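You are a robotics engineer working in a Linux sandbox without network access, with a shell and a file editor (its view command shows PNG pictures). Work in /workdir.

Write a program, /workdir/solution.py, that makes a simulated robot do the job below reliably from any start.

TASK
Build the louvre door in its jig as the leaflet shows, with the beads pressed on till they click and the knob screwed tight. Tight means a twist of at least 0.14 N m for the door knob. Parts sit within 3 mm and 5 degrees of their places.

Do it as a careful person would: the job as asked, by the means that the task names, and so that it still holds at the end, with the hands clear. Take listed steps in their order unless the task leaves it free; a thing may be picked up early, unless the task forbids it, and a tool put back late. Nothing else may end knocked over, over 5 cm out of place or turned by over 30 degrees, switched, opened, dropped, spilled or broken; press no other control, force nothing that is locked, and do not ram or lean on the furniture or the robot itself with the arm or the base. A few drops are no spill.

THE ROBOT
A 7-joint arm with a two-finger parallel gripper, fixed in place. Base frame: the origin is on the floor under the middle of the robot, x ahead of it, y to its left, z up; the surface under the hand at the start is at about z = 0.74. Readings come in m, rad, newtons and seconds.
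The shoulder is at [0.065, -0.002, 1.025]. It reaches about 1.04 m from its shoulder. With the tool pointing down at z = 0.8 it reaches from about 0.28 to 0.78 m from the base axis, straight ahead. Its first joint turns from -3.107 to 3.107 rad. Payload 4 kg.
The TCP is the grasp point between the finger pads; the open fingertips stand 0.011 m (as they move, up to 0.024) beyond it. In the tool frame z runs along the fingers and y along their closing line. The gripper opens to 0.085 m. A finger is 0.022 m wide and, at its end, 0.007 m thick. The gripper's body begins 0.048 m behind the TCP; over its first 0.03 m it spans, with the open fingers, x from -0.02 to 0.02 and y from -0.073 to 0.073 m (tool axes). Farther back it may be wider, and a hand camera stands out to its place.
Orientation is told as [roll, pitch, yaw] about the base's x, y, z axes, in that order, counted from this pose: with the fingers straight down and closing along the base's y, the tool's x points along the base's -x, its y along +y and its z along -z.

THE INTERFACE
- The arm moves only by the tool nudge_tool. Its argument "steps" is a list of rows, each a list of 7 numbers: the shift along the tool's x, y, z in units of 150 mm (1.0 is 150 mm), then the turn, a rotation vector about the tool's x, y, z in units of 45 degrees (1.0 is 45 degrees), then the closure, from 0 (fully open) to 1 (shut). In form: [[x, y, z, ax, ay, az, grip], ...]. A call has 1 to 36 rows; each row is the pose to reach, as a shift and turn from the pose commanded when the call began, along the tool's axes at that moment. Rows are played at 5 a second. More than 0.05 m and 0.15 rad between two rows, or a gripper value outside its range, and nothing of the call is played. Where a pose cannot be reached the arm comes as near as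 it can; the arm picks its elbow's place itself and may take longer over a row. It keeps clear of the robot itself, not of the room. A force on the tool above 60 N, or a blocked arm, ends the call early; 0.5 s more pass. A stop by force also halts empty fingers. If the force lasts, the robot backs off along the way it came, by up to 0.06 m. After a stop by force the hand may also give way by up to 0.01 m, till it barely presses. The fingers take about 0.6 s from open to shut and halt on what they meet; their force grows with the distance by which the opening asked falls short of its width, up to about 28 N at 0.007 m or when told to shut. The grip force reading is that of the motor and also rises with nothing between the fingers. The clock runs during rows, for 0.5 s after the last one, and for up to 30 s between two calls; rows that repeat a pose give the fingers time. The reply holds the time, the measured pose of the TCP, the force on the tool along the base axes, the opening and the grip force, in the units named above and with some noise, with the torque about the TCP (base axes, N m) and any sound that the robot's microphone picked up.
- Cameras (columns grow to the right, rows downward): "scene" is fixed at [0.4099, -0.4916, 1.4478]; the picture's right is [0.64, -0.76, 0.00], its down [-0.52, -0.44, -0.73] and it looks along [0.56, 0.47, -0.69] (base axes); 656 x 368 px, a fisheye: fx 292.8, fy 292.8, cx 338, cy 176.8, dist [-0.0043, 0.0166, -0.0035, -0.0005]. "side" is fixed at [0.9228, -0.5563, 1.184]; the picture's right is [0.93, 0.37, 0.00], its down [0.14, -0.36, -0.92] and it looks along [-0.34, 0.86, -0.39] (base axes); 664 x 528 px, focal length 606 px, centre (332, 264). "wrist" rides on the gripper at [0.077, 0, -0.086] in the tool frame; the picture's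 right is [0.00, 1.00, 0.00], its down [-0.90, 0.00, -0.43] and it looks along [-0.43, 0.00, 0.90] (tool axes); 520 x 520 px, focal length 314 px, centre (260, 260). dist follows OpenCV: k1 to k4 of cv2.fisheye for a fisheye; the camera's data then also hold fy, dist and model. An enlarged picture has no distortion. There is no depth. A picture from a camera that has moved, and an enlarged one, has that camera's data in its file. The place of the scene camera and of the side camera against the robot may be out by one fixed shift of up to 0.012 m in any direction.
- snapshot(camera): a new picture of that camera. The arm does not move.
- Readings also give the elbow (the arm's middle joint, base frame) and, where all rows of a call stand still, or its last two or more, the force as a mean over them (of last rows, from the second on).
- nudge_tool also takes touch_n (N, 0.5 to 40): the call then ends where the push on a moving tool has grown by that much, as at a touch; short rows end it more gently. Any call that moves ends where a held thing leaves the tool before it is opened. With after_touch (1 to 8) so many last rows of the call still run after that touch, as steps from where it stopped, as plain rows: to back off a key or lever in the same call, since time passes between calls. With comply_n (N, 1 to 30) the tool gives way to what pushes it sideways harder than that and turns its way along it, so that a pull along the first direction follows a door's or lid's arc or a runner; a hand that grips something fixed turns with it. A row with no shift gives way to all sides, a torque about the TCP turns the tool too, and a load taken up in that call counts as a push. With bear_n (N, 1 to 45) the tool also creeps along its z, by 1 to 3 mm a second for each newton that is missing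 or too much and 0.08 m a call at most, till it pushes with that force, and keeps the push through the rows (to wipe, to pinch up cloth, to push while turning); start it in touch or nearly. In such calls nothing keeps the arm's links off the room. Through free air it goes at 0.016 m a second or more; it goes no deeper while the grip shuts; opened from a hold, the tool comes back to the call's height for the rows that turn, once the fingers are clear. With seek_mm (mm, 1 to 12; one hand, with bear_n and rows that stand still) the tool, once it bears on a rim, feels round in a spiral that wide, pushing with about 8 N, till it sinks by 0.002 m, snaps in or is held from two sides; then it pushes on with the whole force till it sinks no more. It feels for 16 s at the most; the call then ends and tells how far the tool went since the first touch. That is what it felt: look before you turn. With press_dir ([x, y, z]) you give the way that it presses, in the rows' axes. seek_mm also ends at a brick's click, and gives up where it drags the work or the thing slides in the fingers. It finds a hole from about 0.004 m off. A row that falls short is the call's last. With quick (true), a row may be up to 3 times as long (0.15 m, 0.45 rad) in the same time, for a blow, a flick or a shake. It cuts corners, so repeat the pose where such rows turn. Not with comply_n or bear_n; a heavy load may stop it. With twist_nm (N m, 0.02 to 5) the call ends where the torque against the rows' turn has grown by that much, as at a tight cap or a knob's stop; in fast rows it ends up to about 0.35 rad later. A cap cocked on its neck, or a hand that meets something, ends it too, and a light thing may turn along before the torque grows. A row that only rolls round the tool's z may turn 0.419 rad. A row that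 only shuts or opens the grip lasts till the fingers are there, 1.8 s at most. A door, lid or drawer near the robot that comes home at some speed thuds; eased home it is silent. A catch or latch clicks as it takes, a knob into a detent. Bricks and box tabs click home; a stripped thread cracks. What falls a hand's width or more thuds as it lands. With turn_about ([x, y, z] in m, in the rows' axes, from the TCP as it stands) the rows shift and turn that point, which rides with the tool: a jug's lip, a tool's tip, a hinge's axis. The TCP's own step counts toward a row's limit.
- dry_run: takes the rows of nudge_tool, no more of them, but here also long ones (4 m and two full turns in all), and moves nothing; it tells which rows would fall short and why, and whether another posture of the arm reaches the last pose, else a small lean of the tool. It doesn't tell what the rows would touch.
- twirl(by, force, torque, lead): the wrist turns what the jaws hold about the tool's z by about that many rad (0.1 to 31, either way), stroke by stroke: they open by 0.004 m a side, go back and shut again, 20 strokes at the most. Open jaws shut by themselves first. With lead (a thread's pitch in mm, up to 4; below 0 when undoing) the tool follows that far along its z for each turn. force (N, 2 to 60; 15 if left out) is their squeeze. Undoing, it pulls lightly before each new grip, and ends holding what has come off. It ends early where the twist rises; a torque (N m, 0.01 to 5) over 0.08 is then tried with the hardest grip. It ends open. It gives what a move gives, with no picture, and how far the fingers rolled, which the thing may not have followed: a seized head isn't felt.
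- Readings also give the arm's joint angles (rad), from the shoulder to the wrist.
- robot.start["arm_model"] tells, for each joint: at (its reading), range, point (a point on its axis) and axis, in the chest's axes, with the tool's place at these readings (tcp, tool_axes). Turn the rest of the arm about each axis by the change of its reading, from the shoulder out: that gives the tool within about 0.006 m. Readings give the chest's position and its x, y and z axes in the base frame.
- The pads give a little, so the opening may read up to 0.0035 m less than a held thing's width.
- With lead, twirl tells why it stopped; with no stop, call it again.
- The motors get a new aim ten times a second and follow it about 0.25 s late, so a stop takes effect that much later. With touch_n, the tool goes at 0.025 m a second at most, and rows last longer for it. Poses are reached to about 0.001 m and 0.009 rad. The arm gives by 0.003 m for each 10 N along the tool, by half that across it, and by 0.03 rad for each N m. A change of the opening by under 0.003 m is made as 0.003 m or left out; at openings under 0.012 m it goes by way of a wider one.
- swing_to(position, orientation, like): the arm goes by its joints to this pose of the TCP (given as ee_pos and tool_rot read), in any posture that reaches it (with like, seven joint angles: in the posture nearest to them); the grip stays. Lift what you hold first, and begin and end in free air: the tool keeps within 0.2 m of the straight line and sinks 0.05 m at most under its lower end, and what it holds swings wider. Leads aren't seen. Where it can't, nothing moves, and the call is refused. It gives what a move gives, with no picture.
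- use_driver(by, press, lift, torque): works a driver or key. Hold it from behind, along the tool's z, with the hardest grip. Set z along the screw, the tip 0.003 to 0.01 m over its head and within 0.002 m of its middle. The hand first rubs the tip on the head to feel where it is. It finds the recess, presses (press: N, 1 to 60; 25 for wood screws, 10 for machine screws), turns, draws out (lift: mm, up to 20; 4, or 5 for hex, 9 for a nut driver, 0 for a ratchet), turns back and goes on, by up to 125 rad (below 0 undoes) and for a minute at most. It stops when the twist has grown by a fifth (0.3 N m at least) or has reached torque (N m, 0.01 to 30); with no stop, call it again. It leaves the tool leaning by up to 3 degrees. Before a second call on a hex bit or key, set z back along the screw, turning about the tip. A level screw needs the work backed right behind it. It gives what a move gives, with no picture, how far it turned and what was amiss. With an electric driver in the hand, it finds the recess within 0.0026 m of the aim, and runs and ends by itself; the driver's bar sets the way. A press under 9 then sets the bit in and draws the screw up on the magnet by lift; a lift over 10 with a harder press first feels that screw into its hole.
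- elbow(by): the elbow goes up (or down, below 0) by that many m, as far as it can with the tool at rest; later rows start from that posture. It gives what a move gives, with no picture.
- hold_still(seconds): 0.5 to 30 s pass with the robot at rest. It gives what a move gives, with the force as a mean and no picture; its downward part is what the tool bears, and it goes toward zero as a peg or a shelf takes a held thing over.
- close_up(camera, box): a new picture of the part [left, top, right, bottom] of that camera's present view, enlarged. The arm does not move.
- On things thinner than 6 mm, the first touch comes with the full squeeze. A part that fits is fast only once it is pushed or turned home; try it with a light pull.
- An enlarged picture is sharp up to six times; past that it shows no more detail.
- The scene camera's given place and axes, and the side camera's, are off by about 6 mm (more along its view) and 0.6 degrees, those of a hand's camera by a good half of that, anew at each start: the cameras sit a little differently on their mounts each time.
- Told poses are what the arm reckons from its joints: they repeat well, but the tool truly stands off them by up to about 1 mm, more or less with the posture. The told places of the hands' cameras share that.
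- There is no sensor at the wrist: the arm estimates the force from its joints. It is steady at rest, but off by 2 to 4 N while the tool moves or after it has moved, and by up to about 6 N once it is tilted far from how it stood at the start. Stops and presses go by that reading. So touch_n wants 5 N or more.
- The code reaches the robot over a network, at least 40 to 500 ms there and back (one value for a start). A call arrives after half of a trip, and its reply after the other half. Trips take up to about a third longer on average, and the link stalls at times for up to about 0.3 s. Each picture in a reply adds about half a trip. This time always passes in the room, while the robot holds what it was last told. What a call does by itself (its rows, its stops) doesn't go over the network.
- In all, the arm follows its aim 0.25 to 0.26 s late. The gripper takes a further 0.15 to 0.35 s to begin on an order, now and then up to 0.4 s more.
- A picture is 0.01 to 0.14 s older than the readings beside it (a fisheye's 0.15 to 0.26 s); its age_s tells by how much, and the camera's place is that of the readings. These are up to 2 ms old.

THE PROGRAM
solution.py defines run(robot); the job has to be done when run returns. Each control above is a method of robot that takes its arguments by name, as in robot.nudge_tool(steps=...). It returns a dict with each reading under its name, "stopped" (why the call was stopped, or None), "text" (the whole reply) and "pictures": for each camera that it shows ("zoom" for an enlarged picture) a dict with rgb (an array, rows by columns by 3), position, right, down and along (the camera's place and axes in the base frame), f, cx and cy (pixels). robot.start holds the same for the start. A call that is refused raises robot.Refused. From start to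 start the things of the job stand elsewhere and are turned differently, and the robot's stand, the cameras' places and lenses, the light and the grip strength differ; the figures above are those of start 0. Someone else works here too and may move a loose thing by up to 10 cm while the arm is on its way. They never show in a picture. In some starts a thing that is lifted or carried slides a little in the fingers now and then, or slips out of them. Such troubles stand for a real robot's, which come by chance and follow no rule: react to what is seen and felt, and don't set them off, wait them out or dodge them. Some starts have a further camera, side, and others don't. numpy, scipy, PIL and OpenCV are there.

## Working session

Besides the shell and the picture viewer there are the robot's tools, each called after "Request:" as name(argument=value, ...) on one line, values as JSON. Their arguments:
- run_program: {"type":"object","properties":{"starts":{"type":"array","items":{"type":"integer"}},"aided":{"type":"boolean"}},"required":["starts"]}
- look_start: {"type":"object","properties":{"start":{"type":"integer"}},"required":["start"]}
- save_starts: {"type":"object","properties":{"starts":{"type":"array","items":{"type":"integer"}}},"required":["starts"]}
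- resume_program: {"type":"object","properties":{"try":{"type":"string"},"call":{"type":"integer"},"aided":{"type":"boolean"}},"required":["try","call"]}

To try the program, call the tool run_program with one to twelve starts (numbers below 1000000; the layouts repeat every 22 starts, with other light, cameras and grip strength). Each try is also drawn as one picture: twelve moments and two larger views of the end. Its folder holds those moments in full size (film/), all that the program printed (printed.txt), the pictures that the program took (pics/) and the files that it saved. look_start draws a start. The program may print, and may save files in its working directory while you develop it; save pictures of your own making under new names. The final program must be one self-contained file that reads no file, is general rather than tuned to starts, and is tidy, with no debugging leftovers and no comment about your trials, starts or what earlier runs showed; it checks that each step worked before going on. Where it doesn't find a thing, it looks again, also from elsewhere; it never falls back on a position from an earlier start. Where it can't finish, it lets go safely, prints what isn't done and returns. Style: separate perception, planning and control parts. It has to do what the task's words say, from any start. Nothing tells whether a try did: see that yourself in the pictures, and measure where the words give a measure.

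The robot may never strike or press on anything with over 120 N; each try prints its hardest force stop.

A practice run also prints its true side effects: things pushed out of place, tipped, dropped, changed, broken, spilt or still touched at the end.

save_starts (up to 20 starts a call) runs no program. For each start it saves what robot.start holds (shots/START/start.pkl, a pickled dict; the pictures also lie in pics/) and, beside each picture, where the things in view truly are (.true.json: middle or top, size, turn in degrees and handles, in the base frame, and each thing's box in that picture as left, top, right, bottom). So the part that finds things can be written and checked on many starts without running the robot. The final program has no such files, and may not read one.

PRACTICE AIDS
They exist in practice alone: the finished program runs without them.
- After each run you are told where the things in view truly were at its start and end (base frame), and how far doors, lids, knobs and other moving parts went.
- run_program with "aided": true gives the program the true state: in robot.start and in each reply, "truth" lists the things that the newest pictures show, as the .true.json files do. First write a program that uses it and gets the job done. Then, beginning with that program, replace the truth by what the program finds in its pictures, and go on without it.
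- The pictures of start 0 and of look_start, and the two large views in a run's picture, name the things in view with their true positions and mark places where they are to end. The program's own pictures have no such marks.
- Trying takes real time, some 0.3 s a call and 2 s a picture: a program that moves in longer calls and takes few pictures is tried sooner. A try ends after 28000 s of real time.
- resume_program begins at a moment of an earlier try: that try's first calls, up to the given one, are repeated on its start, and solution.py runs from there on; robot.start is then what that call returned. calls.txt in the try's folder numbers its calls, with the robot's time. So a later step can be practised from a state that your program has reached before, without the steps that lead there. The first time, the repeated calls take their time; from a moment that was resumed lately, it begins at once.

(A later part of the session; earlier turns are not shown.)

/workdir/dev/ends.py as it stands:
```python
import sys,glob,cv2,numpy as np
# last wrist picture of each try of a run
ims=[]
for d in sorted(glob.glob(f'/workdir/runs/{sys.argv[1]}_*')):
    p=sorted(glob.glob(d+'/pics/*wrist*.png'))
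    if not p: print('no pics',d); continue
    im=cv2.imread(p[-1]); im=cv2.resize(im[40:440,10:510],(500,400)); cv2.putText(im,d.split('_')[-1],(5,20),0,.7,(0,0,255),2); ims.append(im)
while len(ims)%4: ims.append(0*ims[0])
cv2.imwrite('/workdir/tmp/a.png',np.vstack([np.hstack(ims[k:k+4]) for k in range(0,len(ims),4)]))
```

Request:
run_program(starts=[236,237,238,239,240,241,242,243,244,245])

```text
start 236: the program ran to its end; ended at 1226 s after 491 calls; force stops 0; side effects: none; picture: runs/051_start236/film.png
truly, at the start (base frame, m): knob stile middle [0.345, 0.391, 0.761], turned 45.0 degrees; plain stile middle [0.304, 0.475, 0.755], turned 46.0 degrees; door rail middle [0.989, 0.198, 0.755], turned 145.0 degrees; door rail middle [0.105, 0.522, 0.755], turned 82.0 degrees; walnut peg middle [0.289, 0.612, 0.767], turned -135.0 degrees; walnut peg middle [0.315, 0.586, 0.767], turned -135.0 degrees; walnut peg middle [0.315, 0.637, 0.767], turned -135.0 degrees; walnut peg middle [0.34, 0.612, 0.767], turned -135.0 degrees; louvre slat middle [0.623, -0.001, 0.77], turned -45.0 degrees; louvre slat middle [0.641, -0.019, 0.77], turned -45.0 degrees; louvre slat middle [0.66, -0.037, 0.77], turned -45.0 degrees; louvre slat middle [0.678, -0.056, 0.77], turned -45.0 degrees; louvre slat middle [0.697, -0.074, 0.77], turned -45.0 degrees; louvre slat middle [0.715, -0.092, 0.77], turned -45.0 degrees; louvre slat middle [0.733, -0.111, 0.77], turned -45.0 degrees; louvre slat middle [0.752, -0.129, 0.77], turned -45.0 degrees
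truly, at the end (base frame, m): knob stile middle [0.457, 0.175, 0.773], turned -45.0 degrees; plain stile middle [0.582, 0.3, 0.767], turned -45.0 degrees; door rail middle [0.624, 0.133, 0.767], turned 135.0 degrees; door rail middle [0.415, 0.341, 0.767], turned -45.0 degrees; walnut peg middle [0.478, 0.404, 0.773], turned -180.0 degrees; walnut peg middle [0.353, 0.279, 0.773], turned -136.0 degrees; walnut peg middle [0.686, 0.195, 0.773], turned 137.0 degrees; walnut peg middle [0.561, 0.071, 0.773], turned -180.0 degrees; louvre slat middle [0.445, 0.313, 0.768], turned -45.0 degrees; louvre slat middle [0.462, 0.294, 0.768], turned -45.0 degrees; louvre slat middle [0.481, 0.275, 0.768], turned -45.0 degrees; louvre slat middle [0.499, 0.257, 0.768], turned -45.0 degrees; louvre slat middle [0.518, 0.239, 0.768], turned -45.0 degrees; louvre slat middle [0.536, 0.22, 0.768], turned -45.0 degrees; louvre slat middle [0.554, 0.202, 0.768], turned -45.0 degrees; louvre slat middle [0.592, 0.166, 0.768], turned 135.0 degrees
slat 8: the slat has slipped out of the fingers
The door is built.

start 237: the program ran to its end; ended at 1690 s after 669 calls; force stops 0; side effects: none; picture: runs/051_start237/film.png
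truly, at the start (base frame, m): knob stile middle [0.346, 0.496, 0.761], turned 42.0 degrees; plain stile middle [0.329, 0.596, 0.755], turned 46.0 degrees; door rail middle [0.915, 0.229, 0.755], turned 32.0 degrees; door rail middle [0.128, 0.608, 0.755], turned -104.0 degrees; walnut peg middle [0.289, 0.682, 0.767], turned -135.0 degrees; walnut peg middle [0.315, 0.657, 0.767], turned -135.0 degrees; walnut peg middle [0.315, 0.708, 0.767], turned -135.0 degrees; walnut peg middle [0.34, 0.682, 0.767], turned -135.0 degrees; louvre slat middle [0.623, 0.07, 0.77], turned -45.0 degrees; louvre slat middle [0.641, 0.052, 0.77], turned -45.0 degrees; louvre slat middle [0.66, 0.033, 0.77], turned -45.0 degrees; louvre slat middle [0.678, 0.015, 0.77], turned -45.0 degrees; louvre slat middle [0.697, -0.003, 0.77], turned -45.0 degrees; louvre slat middle [0.715, -0.022, 0.77], turned -45.0 degrees; louvre slat middle [0.733, -0.04, 0.77], turned -45.0 degrees; louvre slat middle [0.752, -0.059, 0.77], turned -45.0 degrees
truly, at the end (base frame, m): knob stile middle [0.457, 0.245, 0.773], turned -45.0 degrees; plain stile middle [0.582, 0.37, 0.767], turned -45.0 degrees; door rail middle [0.623, 0.204, 0.767], turned 135.0 degrees; door rail middle [0.415, 0.412, 0.767], turned 135.0 degrees; walnut peg middle [0.478, 0.474, 0.773], turned -121.0 degrees; walnut peg middle [0.354, 0.349, 0.773], turned 180.0 degrees; walnut peg middle [0.686, 0.266, 0.773], turned -127.0 degrees; walnut peg middle [0.561, 0.142, 0.773], turned 135.0 degrees; louvre slat middle [0.444, 0.383, 0.768], turned -45.0 degrees; louvre slat middle [0.463, 0.365, 0.768], turned -45.0 degrees; louvre slat middle [0.481, 0.346, 0.768], turned -45.0 degrees; louvre slat middle [0.5,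 0.328, 0.768], turned -45.0 degrees; louvre slat middle [0.518, 0.31, 0.768], turned -45.0 degrees; louvre slat middle [0.536, 0.291, 0.768], turned -45.0 degrees; louvre slat middle [0.554, 0.273, 0.768], turned -45.0 degrees; louvre slat middle [0.573, 0.255, 0.768], turned -45.0 degrees
first stile: the knob stile is no longer where it was
peg 2: the peg has slipped out of the fingers
peg 4: the peg has slipped out of the fingers
peg 4: the peg has slipped out of the fingers
slat 9: the slat has slipped out of the fingers
The door is built.

start 238: the program ran to its end; ended at 1536 s after 596 calls; force stops 0; side effects: none; picture: runs/051_start238/film.png
truly, at the start (base frame, m): knob stile middle [0.332, 0.48, 0.761], turned 44.0 degrees; plain stile middle [0.281, 0.523, 0.755], turned 45.0 degrees; door rail middle [0.967, 0.168, 0.755], turned 39.0 degrees; door rail middle [0.192, 0.568, 0.755], turned -64.0 degrees; walnut peg middle [0.289, 0.682, 0.767], turned -135.0 degrees; walnut peg middle [0.315, 0.657, 0.767], turned -135.0 degrees; walnut peg middle [0.315, 0.708, 0.767], turned -135.0 degrees; walnut peg middle [0.34, 0.682, 0.767], turned -135.0 degrees; louvre slat middle [0.623, 0.07, 0.77], turned -45.0 degrees; louvre slat middle [0.641, 0.052, 0.77], turned -45.0 degrees; louvre slat middle [0.66, 0.033, 0.77], turned -45.0 degrees; louvre slat middle [0.678, 0.015, 0.77], turned -45.0 degrees; louvre slat middle [0.697, -0.003, 0.77], turned -45.0 degrees; louvre slat middle [0.715, -0.022, 0.77], turned -45.0 degrees; louvre slat middle [0.733, -0.04, 0.77], turned -45.0 degrees; louvre slat middle [0.752, -0.059, 0.77], turned -45.0 degrees
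truly, at the end (base frame, m): knob stile middle [0.458, 0.245, 0.773], turned -45.0 degrees; plain stile middle [0.582, 0.37, 0.767], turned -45.0 degrees; door rail middle [0.415, 0.412, 0.767], turned 135.0 degrees; door rail middle [0.624, 0.204, 0.767], turned -45.0 degrees; walnut peg middle [0.478, 0.474, 0.773], turned 180.0 degrees; walnut peg middle [0.353, 0.349, 0.773], turned -180.0 degrees; walnut peg middle [0.686, 0.266, 0.773], turned 90.0 degrees; walnut peg middle [0.561, 0.141, 0.773], turned 137.0 degrees; louvre slat middle [0.445, 0.383, 0.768], turned -45.0 degrees; louvre slat middle [0.463, 0.365, 0.768], turned -45.0 degrees; louvre slat middle [0.481, 0.346, 0.768], turned -45.0 degrees; louvre slat middle [0.5, 0.328, 0.768], turned -45.0 degrees; louvre slat middle [0.518, 0.31, 0.768], turned -45.0 degrees; louvre slat middle [0.536, 0.291, 0.768], turned -45.0 degrees; louvre slat middle [0.555, 0.273, 0.768], turned -45.0 degrees; louvre slat middle [0.573, 0.255, 0.768], turned -45.0 degrees
left rail: the rail is no longer where it was
peg 4: the peg has slipped out of the fingers
far bead: the fingers have missed the bead
far bead: no way to take the bead
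The door is built.

start 239: the program ran to its end; ended at 1278 s after 476 calls; force stops 0; side effects: none; picture: runs/051_start239/film.png
truly, at the start (base frame, m): knob stile middle [0.516, 0.365, 0.761], turned 16.0 degrees; plain stile middle [0.58, 0.154, 0.755], turned 10.0 degrees; door rail middle [0.678, -0.495, 0.755], turned 154.0 degrees; door rail middle [0.43, 0.252, 0.755], turned -90.0 degrees; walnut peg middle [0.587, 0.278, 0.767], turned 180.0 degrees; walnut peg middle [0.587, 0.242, 0.767], turned 180.0 degrees; walnut peg middle [0.623, 0.278, 0.767], turned 180.0 degrees; walnut peg middle [0.623, 0.242, 0.767], turned 180.0 degrees; louvre slat middle [0.39, -0.391, 0.77], turned -90.0 degrees; louvre slat middle [0.39, -0.417, 0.77], turned -90.0 degrees; louvre slat middle [0.39, -0.443, 0.77], turned -90.0 degrees; louvre slat middle [0.39, -0.469, 0.77], turned -90.0 degrees; louvre slat middle [0.39, -0.495, 0.77], turned -90.0 degrees; louvre slat middle [0.39, -0.521, 0.77], turned -90.0 degrees; louvre slat middle [0.39, -0.547, 0.77], turned -90.0 degrees; louvre slat middle [0.39, -0.573, 0.77], turned -90.0 degrees
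truly, at the end (base frame, m): knob stile middle [0.397, -0.15, 0.773], turned -90.0 degrees; plain stile middle [0.573, -0.15, 0.767], turned -90.0 degrees; door rail middle [0.485, -0.297, 0.767], turned 90.0 degrees; door rail middle [0.485, -0.003, 0.767], turned -90.0 degrees; walnut peg middle [0.397, -0.297, 0.773], turned 90.0 degrees; walnut peg middle [0.397, -0.003, 0.773], turned 135.0 degrees; walnut peg middle [0.573, -0.297, 0.773], turned 76.0 degrees; walnut peg middle [0.573, -0.003, 0.773], turned 135.0 degrees; louvre slat middle [0.485, -0.044, 0.768], turned -90.0 degrees; louvre slat middle [0.485, -0.07, 0.768], turned -90.0 degrees; louvre slat middle [0.485, -0.096, 0.768], turned -90.0 degrees; louvre slat middle [0.485, -0.122, 0.768], turned -90.0 degrees; louvre slat middle [0.485, -0.148, 0.768], turned -90.0 degrees; louvre slat middle [0.485, -0.174, 0.768], turned -90.0 degrees; louvre slat middle [0.485, -0.2, 0.768], turned -90.0 degrees; louvre slat middle [0.485, -0.226, 0.768], turned -90.0 degrees
The door is built.

start 240: the program ran to its end; ended at 1524 s after 596 calls; force stops 0; side effects: none; picture: runs/051_start240/film.png
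truly, at the start (base frame, m): knob stile middle [0.491, 0.047, 0.761], turned 3.0 degrees; plain stile middle [0.478, 0.127, 0.755], turned 0.0 degrees; door rail middle [0.708, -0.521, 0.755], turned -49.0 degrees; door rail middle [0.504, 0.3, 0.755], turned 99.0 degrees; walnut peg middle [0.587, 0.228, 0.767], turned 180.0 degrees; walnut peg middle [0.587, 0.192, 0.767], turned 180.0 degrees; walnut peg middle [0.623, 0.228, 0.767], turned 180.0 degrees; walnut peg middle [0.623, 0.192, 0.767], turned 180.0 degrees; louvre slat middle [0.39, -0.441, 0.77], turned -90.0 degrees; louvre slat middle [0.39, -0.467, 0.77], turned -90.0 degrees; louvre slat middle [0.39, -0.493, 0.77], turned -90.0 degrees; louvre slat middle [0.39, -0.519, 0.77], turned -90.0 degrees; louvre slat middle [0.39, -0.545, 0.77], turned -90.0 degrees; louvre slat middle [0.39, -0.571, 0.77], turned -90.0 degrees; louvre slat middle [0.39, -0.597, 0.77], turned -90.0 degrees; louvre slat middle [0.39, -0.623, 0.77], turned -90.0 degrees
truly, at the end (base frame, m): knob stile middle [0.397, -0.2, 0.773], turned -90.0 degrees; plain stile middle [0.573, -0.2, 0.767], turned -90.0 degrees; door rail middle [0.485, -0.347, 0.767], turned -90.0 degrees; door rail middle [0.485, -0.053, 0.767], turned 90.0 degrees; walnut peg middle [0.573, -0.053, 0.773], turned 135.0 degrees; walnut peg middle [0.397, -0.053, 0.773], turned 179.0 degrees; walnut peg middle [0.573, -0.347, 0.773], turned 135.0 degrees; walnut peg middle [0.397, -0.347, 0.773], turned 135.0 degrees; louvre slat middle [0.485, -0.094, 0.768], turned -90.0 degrees; louvre slat middle [0.485, -0.12, 0.768], turned -90.0 degrees; louvre slat middle [0.485, -0.146, 0.768], turned -90.0 degrees; louvre slat middle [0.485, -0.302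, 0.768], turned -90.0 degrees; louvre slat middle [0.485, -0.172, 0.768], turned -90.0 degrees; louvre slat middle [0.485, -0.198, 0.768], turned -90.0 degrees; louvre slat middle [0.484, -0.224, 0.768], turned -90.0 degrees; louvre slat middle [0.485, -0.25, 0.768], turned -90.0 degrees
first stile: something is in the way at the knob stile
first stile: the plain stile has slipped out of the fingers
right rail: the rail has slipped out of the fingers
slat 4: the slat has slipped out of the fingers
slat 4: the slat does not go in
The door is built.

start 241: the program ran to its end; ended at 1231 s after 460 calls; force stops 0; side effects: none; picture: runs/051_start241/film.png
truly, at the start (base frame, m): knob stile middle [0.491, 0.089, 0.761], turned 0.0 degrees; plain stile middle [0.52, 0.171, 0.755], turned -4.0 degrees; door rail middle [0.641, -0.479, 0.755], turned 178.0 degrees; door rail middle [0.428, 0.322, 0.755], turned 104.0 degrees; walnut peg middle [0.587, 0.278, 0.767], turned 180.0 degrees; walnut peg middle [0.587, 0.242, 0.767], turned 180.0 degrees; walnut peg middle [0.623, 0.278, 0.767], turned 180.0 degrees; walnut peg middle [0.623, 0.242, 0.767], turned 180.0 degrees; louvre slat middle [0.39, -0.391, 0.77], turned -90.0 degrees; louvre slat middle [0.39, -0.417, 0.77], turned -90.0 degrees; louvre slat middle [0.39, -0.443, 0.77], turned -90.0 degrees; louvre slat middle [0.39, -0.469, 0.77], turned -90.0 degrees; louvre slat middle [0.39, -0.495, 0.77], turned -90.0 degrees; louvre slat middle [0.39, -0.521, 0.77], turned -90.0 degrees; louvre slat middle [0.39, -0.547, 0.77], turned -90.0 degrees; louvre slat middle [0.39, -0.573, 0.77], turned -90.0 degrees
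truly, at the end (base frame, m): knob stile middle [0.397, -0.15, 0.773], turned -90.0 degrees; plain stile middle [0.573, -0.15, 0.767], turned -90.0 degrees; door rail middle [0.485, -0.297, 0.767], turned -90.0 degrees; door rail middle [0.485, -0.003, 0.767], turned 90.0 degrees; walnut peg middle [0.397, -0.297, 0.773], turned 89.0 degrees; walnut peg middle [0.397, -0.003, 0.773], turned 135.0 degrees; walnut peg middle [0.573, -0.297, 0.773], turned 89.0 degrees; walnut peg middle [0.573, -0.003, 0.773], turned 135.0 degrees; louvre slat middle [0.485, -0.043, 0.768], turned -90.0 degrees; louvre slat middle [0.485, -0.069, 0.768], turned -90.0 degrees; louvre slat middle [0.485, -0.095, 0.768], turned -90.0 degrees; louvre slat middle [0.484, -0.121, 0.768], turned -90.0 degrees; louvre slat middle [0.485, -0.147, 0.768], turned -90.0 degrees; louvre slat middle [0.485, -0.173, 0.768], turned -90.0 degrees; louvre slat middle [0.485, -0.199, 0.768], turned -90.0 degrees; louvre slat middle [0.485, -0.225, 0.768], turned -90.0 degrees
The door is built.

start 242: the program ran to its end; ended at 1289 s after 497 calls; force stops 0; side effects: none; picture: runs/051_start242/film.png
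truly, at the start (base frame, m): knob stile middle [0.353, 0.497, 0.761], turned 46.0 degrees; plain stile middle [0.311, 0.555, 0.755], turned 42.0 degrees; door rail middle [0.985, 0.164, 0.755], turned 101.0 degrees; door rail middle [0.16, 0.702, 0.755], turned -37.0 degrees; walnut peg middle [0.289, 0.682, 0.767], turned -135.0 degrees; walnut peg middle [0.315, 0.657, 0.767], turned -135.0 degrees; walnut peg middle [0.315, 0.708, 0.767], turned -135.0 degrees; walnut peg middle [0.34, 0.682, 0.767], turned -135.0 degrees; louvre slat middle [0.623, 0.07, 0.77], turned -45.0 degrees; louvre slat middle [0.641, 0.052, 0.77], turned -45.0 degrees; louvre slat middle [0.66, 0.033, 0.77], turned -45.0 degrees; louvre slat middle [0.678, 0.015, 0.77], turned -45.0 degrees; louvre slat middle [0.697, -0.003, 0.77], turned -45.0 degrees; louvre slat middle [0.715, -0.022, 0.77], turned -45.0 degrees; louvre slat middle [0.733, -0.04, 0.77], turned -45.0 degrees; louvre slat middle [0.752, -0.059, 0.77], turned -45.0 degrees
truly, at the end (base frame, m): knob stile middle [0.457, 0.246, 0.773], turned -45.0 degrees; plain stile middle [0.582, 0.37, 0.767], turned -45.0 degrees; door rail middle [0.624, 0.204, 0.767], turned 135.0 degrees; door rail middle [0.416, 0.412, 0.767], turned -45.0 degrees; walnut peg middle [0.478, 0.474, 0.773], turned -180.0 degrees; walnut peg middle [0.354, 0.349, 0.773], turned -180.0 degrees; walnut peg middle [0.686, 0.266, 0.773], turned -180.0 degrees; walnut peg middle [0.561, 0.142, 0.773], turned 135.0 degrees; louvre slat middle [0.444, 0.383, 0.768], turned -45.0 degrees; louvre slat middle [0.463, 0.365, 0.768], turned -45.0 degrees; louvre slat middle [0.481, 0.346, 0.768], turned -45.0 degrees; louvre slat middle [0.5,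 0.328, 0.768], turned -45.0 degrees; louvre slat middle [0.518, 0.31, 0.768], turned -45.0 degrees; louvre slat middle [0.536, 0.292, 0.768], turned -45.0 degrees; louvre slat middle [0.555, 0.273, 0.768], turned -45.0 degrees; louvre slat middle [0.573, 0.254, 0.768], turned -45.0 degrees
slat 2: the slat has slipped out of the fingers
The door is built.

start 243: the program ran to its end; ended at 1348 s after 566 calls; force stops 0; side effects: none; picture: runs/051_start243/film.png
truly, at the start (base frame, m): knob stile middle [0.487, 0.099, 0.761], turned -4.0 degrees; plain stile middle [0.508, 0.179, 0.755], turned -2.0 degrees; door rail middle [0.664, -0.517, 0.755], turned -173.0 degrees; door rail middle [0.521, 0.35, 0.755], turned -84.0 degrees; walnut peg middle [0.587, 0.278, 0.767], turned 180.0 degrees; walnut peg middle [0.587, 0.242, 0.767], turned 180.0 degrees; walnut peg middle [0.623, 0.278, 0.767], turned 180.0 degrees; walnut peg middle [0.623, 0.242, 0.767], turned 180.0 degrees; louvre slat middle [0.39, -0.391, 0.77], turned -90.0 degrees; louvre slat middle [0.39, -0.417, 0.77], turned -90.0 degrees; louvre slat middle [0.39, -0.443, 0.77], turned -90.0 degrees; louvre slat middle [0.39, -0.469, 0.77], turned -90.0 degrees; louvre slat middle [0.39, -0.495, 0.77], turned -90.0 degrees; louvre slat middle [0.39, -0.521, 0.77], turned -90.0 degrees; louvre slat middle [0.39, -0.547, 0.77], turned -90.0 degrees; louvre slat middle [0.39, -0.573, 0.77], turned -90.0 degrees
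truly, at the end (base frame, m): knob stile middle [0.397, -0.15, 0.773], turned -90.0 degrees; plain stile middle [0.573, -0.15, 0.767], turned -90.0 degrees; door rail middle [0.485, -0.297, 0.767], turned -90.0 degrees; door rail middle [0.485, -0.003, 0.767], turned -90.0 degrees; walnut peg middle [0.397, -0.297, 0.773], turned -21.0 degrees; walnut peg middle [0.397, -0.003, 0.773], turned 135.0 degrees; walnut peg middle [0.573, -0.297, 0.773], turned 89.0 degrees; walnut peg middle [0.573, -0.003, 0.773], turned 135.0 degrees; louvre slat middle [0.486, -0.043, 0.768], turned -90.0 degrees; louvre slat middle [0.485, -0.069, 0.768], turned -90.0 degrees; louvre slat middle [0.485, -0.251, 0.768], turned 90.0 degrees; louvre slat middle [0.485, -0.095, 0.768], turned -90.0 degrees; louvre slat middle [0.485, -0.121, 0.768], turned -90.0 degrees; louvre slat middle [0.485, -0.147, 0.768], turned -90.0 degrees; louvre slat middle [0.485, -0.173, 0.768], turned -90.0 degrees; louvre slat middle [0.485, -0.199, 0.768], turned -90.0 degrees
right rail: the rail is no longer where it was
peg 3: the peg has slipped out of the fingers
slat 3: the slat has slipped out of the fingers
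The door is built.

start 244: the program ran to its end; ended at 1295 s after 488 calls; force stops 0; side effects: none; picture: runs/051_start244/film.png
truly, at the start (base frame, m): knob stile middle [0.306, 0.456, 0.761], turned 45.0 degrees; plain stile middle [0.252, 0.5, 0.755], turned 45.0 degrees; door rail middle [0.951, 0.197, 0.755], turned -106.0 degrees; door rail middle [0.136, 0.599, 0.755], turned 28.0 degrees; walnut peg middle [0.254, 0.647, 0.767], turned -135.0 degrees; walnut peg middle [0.279, 0.622, 0.767], turned -135.0 degrees; walnut peg middle [0.279, 0.673, 0.767], turned -135.0 degrees; walnut peg middle [0.305, 0.647, 0.767], turned -135.0 degrees; louvre slat middle [0.588, 0.035, 0.77], turned -45.0 degrees; louvre slat middle [0.606, 0.016, 0.77], turned -45.0 degrees; louvre slat middle [0.624, -0.002, 0.77], turned -45.0 degrees; louvre slat middle [0.643, -0.02, 0.77], turned -45.0 degrees; louvre slat middle [0.661, -0.039, 0.77], turned -45.0 degrees; louvre slat middle [0.68, -0.057, 0.77], turned -45.0 degrees; louvre slat middle [0.698, -0.076, 0.77], turned -45.0 degrees; louvre slat middle [0.716, -0.094, 0.77], turned -45.0 degrees
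truly, at the end (base frame, m): knob stile middle [0.422, 0.21, 0.773], turned -45.0 degrees; plain stile middle [0.547, 0.335, 0.767], turned -45.0 degrees; door rail middle [0.589, 0.169, 0.767], turned -45.0 degrees; door rail middle [0.38, 0.377, 0.767], turned -45.0 degrees; walnut peg middle [0.443, 0.439, 0.773], turned -180.0 degrees; walnut peg middle [0.318, 0.314, 0.773], turned -180.0 degrees; walnut peg middle [0.651, 0.231, 0.773], turned 132.0 degrees; walnut peg middle [0.526, 0.106, 0.773], turned 123.0 degrees; louvre slat middle [0.409, 0.348, 0.768], turned -45.0 degrees; louvre slat middle [0.428, 0.33, 0.768], turned -45.0 degrees; louvre slat middle [0.446, 0.311, 0.768], turned -45.0 degrees; louvre slat middle [0.464, 0.293, 0.768], turned -45.0 degrees; louvre slat middle [0.483, 0.274, 0.768], turned -45.0 degrees; louvre slat middle [0.501, 0.256, 0.768], turned -45.0 degrees; louvre slat middle [0.519, 0.237, 0.768], turned -45.0 degrees; louvre slat middle [0.538, 0.219, 0.768], turned -45.0 degrees
The door is built.

start 245: the program ran to its end; ended at 1155 s after 473 calls; force stops 0; side effects: none; picture: runs/051_start245/film.png
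truly, at the start (base frame, m): knob stile middle [0.527, 0.098, 0.761], turned -4.0 degrees; plain stile middle [0.532, 0.179, 0.755], turned -1.0 degrees; door rail middle [0.74, -0.48, 0.755], turned 172.0 degrees; door rail middle [0.43, 0.336, 0.755], turned 47.0 degrees; walnut peg middle [0.587, 0.278, 0.767], turned 180.0 degrees; walnut peg middle [0.587, 0.242, 0.767], turned 180.0 degrees; walnut peg middle [0.623, 0.278, 0.767], turned 180.0 degrees; walnut peg middle [0.623, 0.242, 0.767], turned 180.0 degrees; louvre slat middle [0.39, -0.391, 0.77], turned -90.0 degrees; louvre slat middle [0.39, -0.417, 0.77], turned -90.0 degrees; louvre slat middle [0.39, -0.443, 0.77], turned -90.0 degrees; louvre slat middle [0.39, -0.469, 0.77], turned -90.0 degrees; louvre slat middle [0.39, -0.495, 0.77], turned -90.0 degrees; louvre slat middle [0.39, -0.521, 0.77], turned -90.0 degrees; louvre slat middle [0.39, -0.547, 0.77], turned -90.0 degrees; louvre slat middle [0.39, -0.573, 0.77], turned -90.0 degrees
truly, at the end (base frame, m): knob stile middle [0.397, -0.15, 0.773], turned -90.0 degrees; plain stile middle [0.573, -0.15, 0.767], turned -90.0 degrees; door rail middle [0.485, -0.297, 0.767], turned -90.0 degrees; door rail middle [0.486, -0.003, 0.767], turned 90.0 degrees; walnut peg middle [0.397, -0.297, 0.773], turned 87.0 degrees; walnut peg middle [0.397, -0.003, 0.773], turned 135.0 degrees; walnut peg middle [0.573, -0.297, 0.773], turned 89.0 degrees; walnut peg middle [0.573, -0.003, 0.773], turned 135.0 degrees; louvre slat middle [0.486, -0.043, 0.768], turned -90.0 degrees; louvre slat middle [0.485, -0.069, 0.768], turned -90.0 degrees; louvre slat middle [0.485, -0.095, 0.768], turned -90.0 degrees; louvre slat middle [0.485,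 -0.121, 0.768], turned -90.0 degrees; louvre slat middle [0.485, -0.147, 0.768], turned -90.0 degrees; louvre slat middle [0.485, -0.173, 0.768], turned -90.0 degrees; louvre slat middle [0.485, -0.199, 0.768], turned -90.0 degrees; louvre slat middle [0.485, -0.225, 0.768], turned -90.0 degrees
first stile: the knob stile is no longer where it was
The door is built.
```

```bash
cd /workdir; md5sum solution.py runs/050_start224/solution.py runs/051_start245/solution.py; python3 dev/ends.py 051; cat runs/05[01]_*/printed.txt | sed -E 's/^[^:]*: //; s/(knob stile|plain stile|rail|peg|slat|bead|knob)/PART/' | sort | uniq -c | sort -rn; grep -l slipped runs/05[01]_*/printed.txt | wc -l
```

```text
509198af11340e011af7fbcd4fd059fd  solution.py
509198af11340e011af7fbcd4fd059fd  runs/050_start224/solution.py
509198af11340e011af7fbcd4fd059fd  runs/051_start245/solution.py
     26 the PART has slipped out of the fingers
     22 The door is built.
      5 the PART is no longer where it was
      3 the fingers have missed the PART
      3 the PART does not go in
      2 something is in the way at the PART
      1 no way to take the PART
11
```

View /workdir/tmp/a.png

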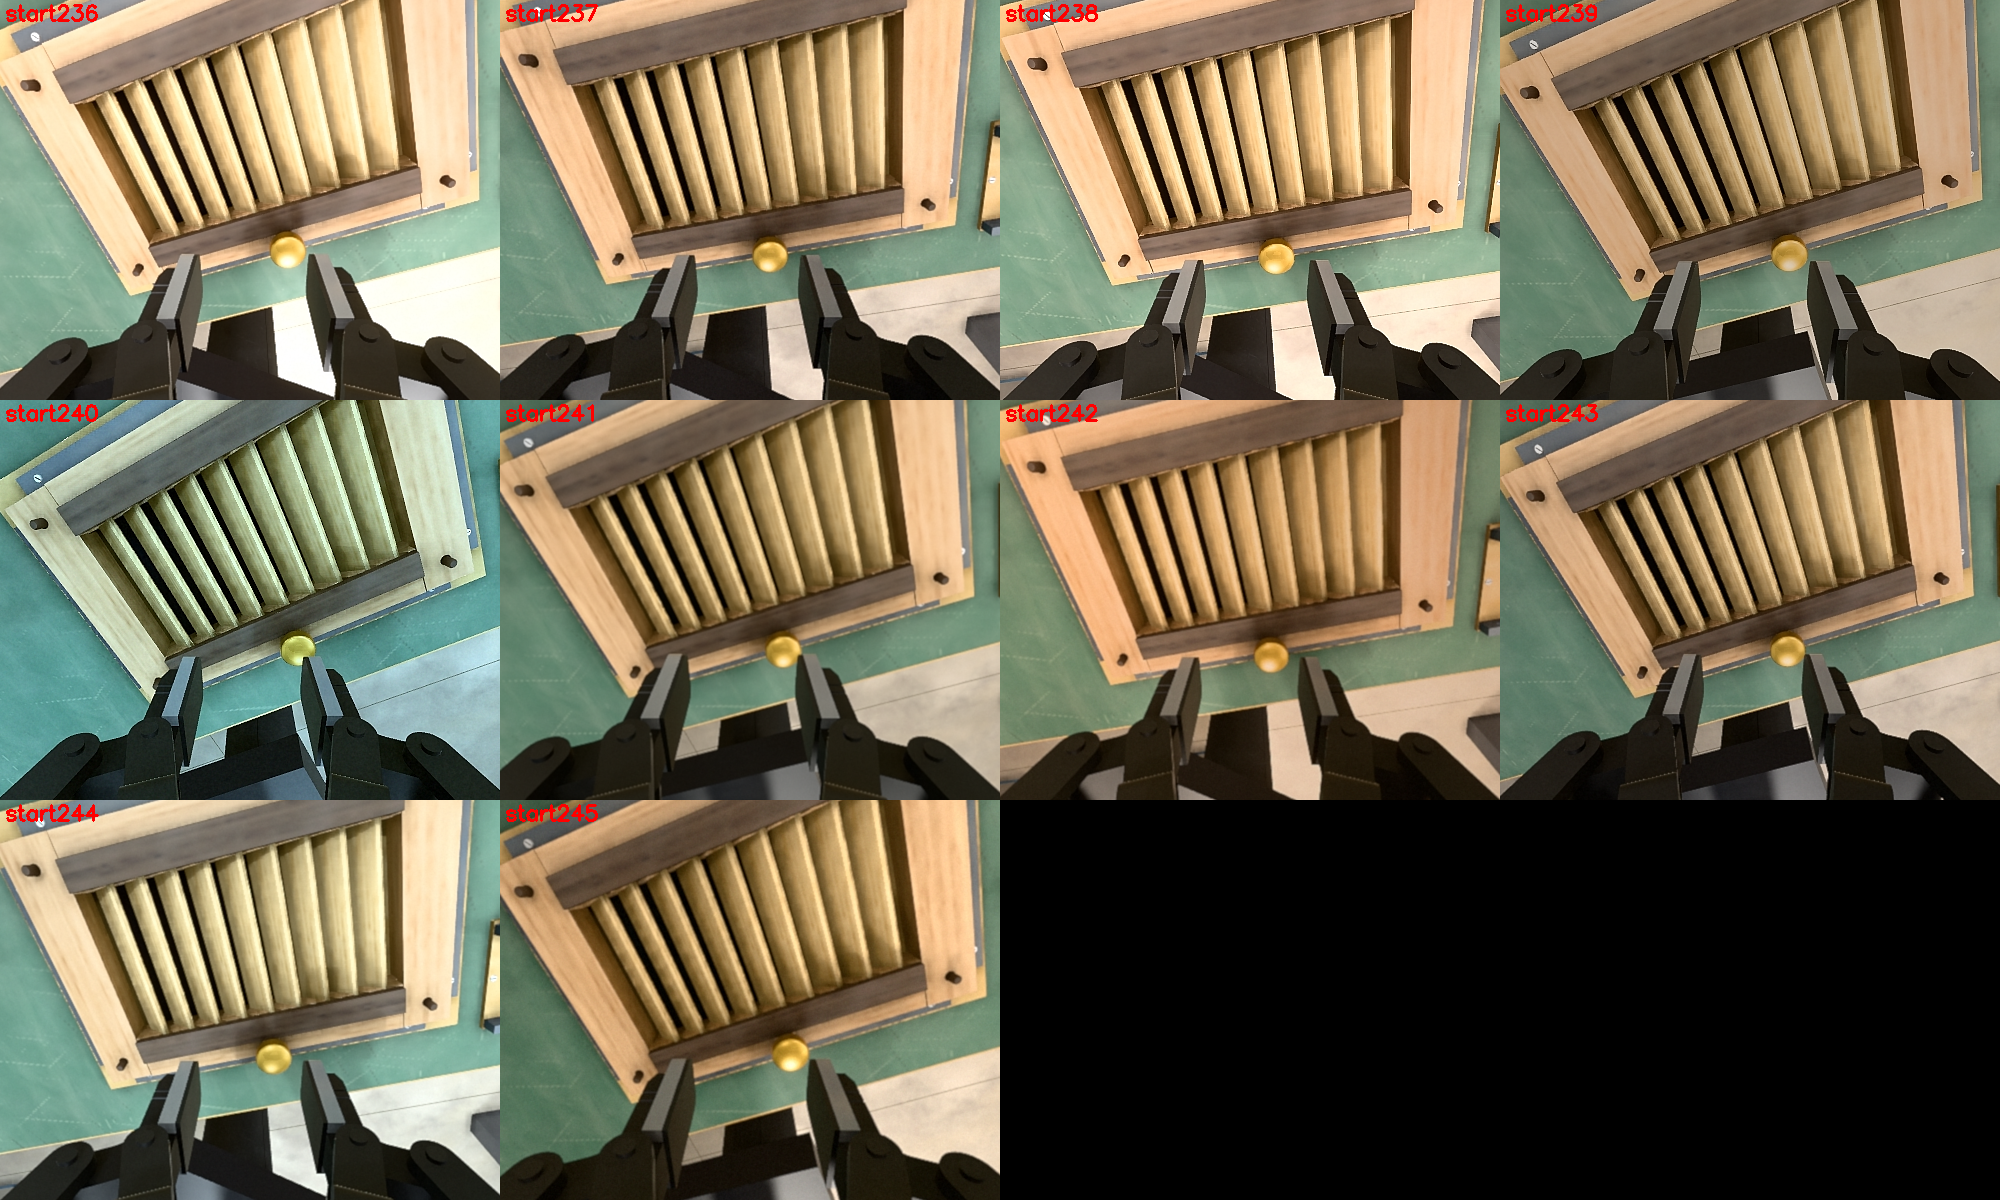

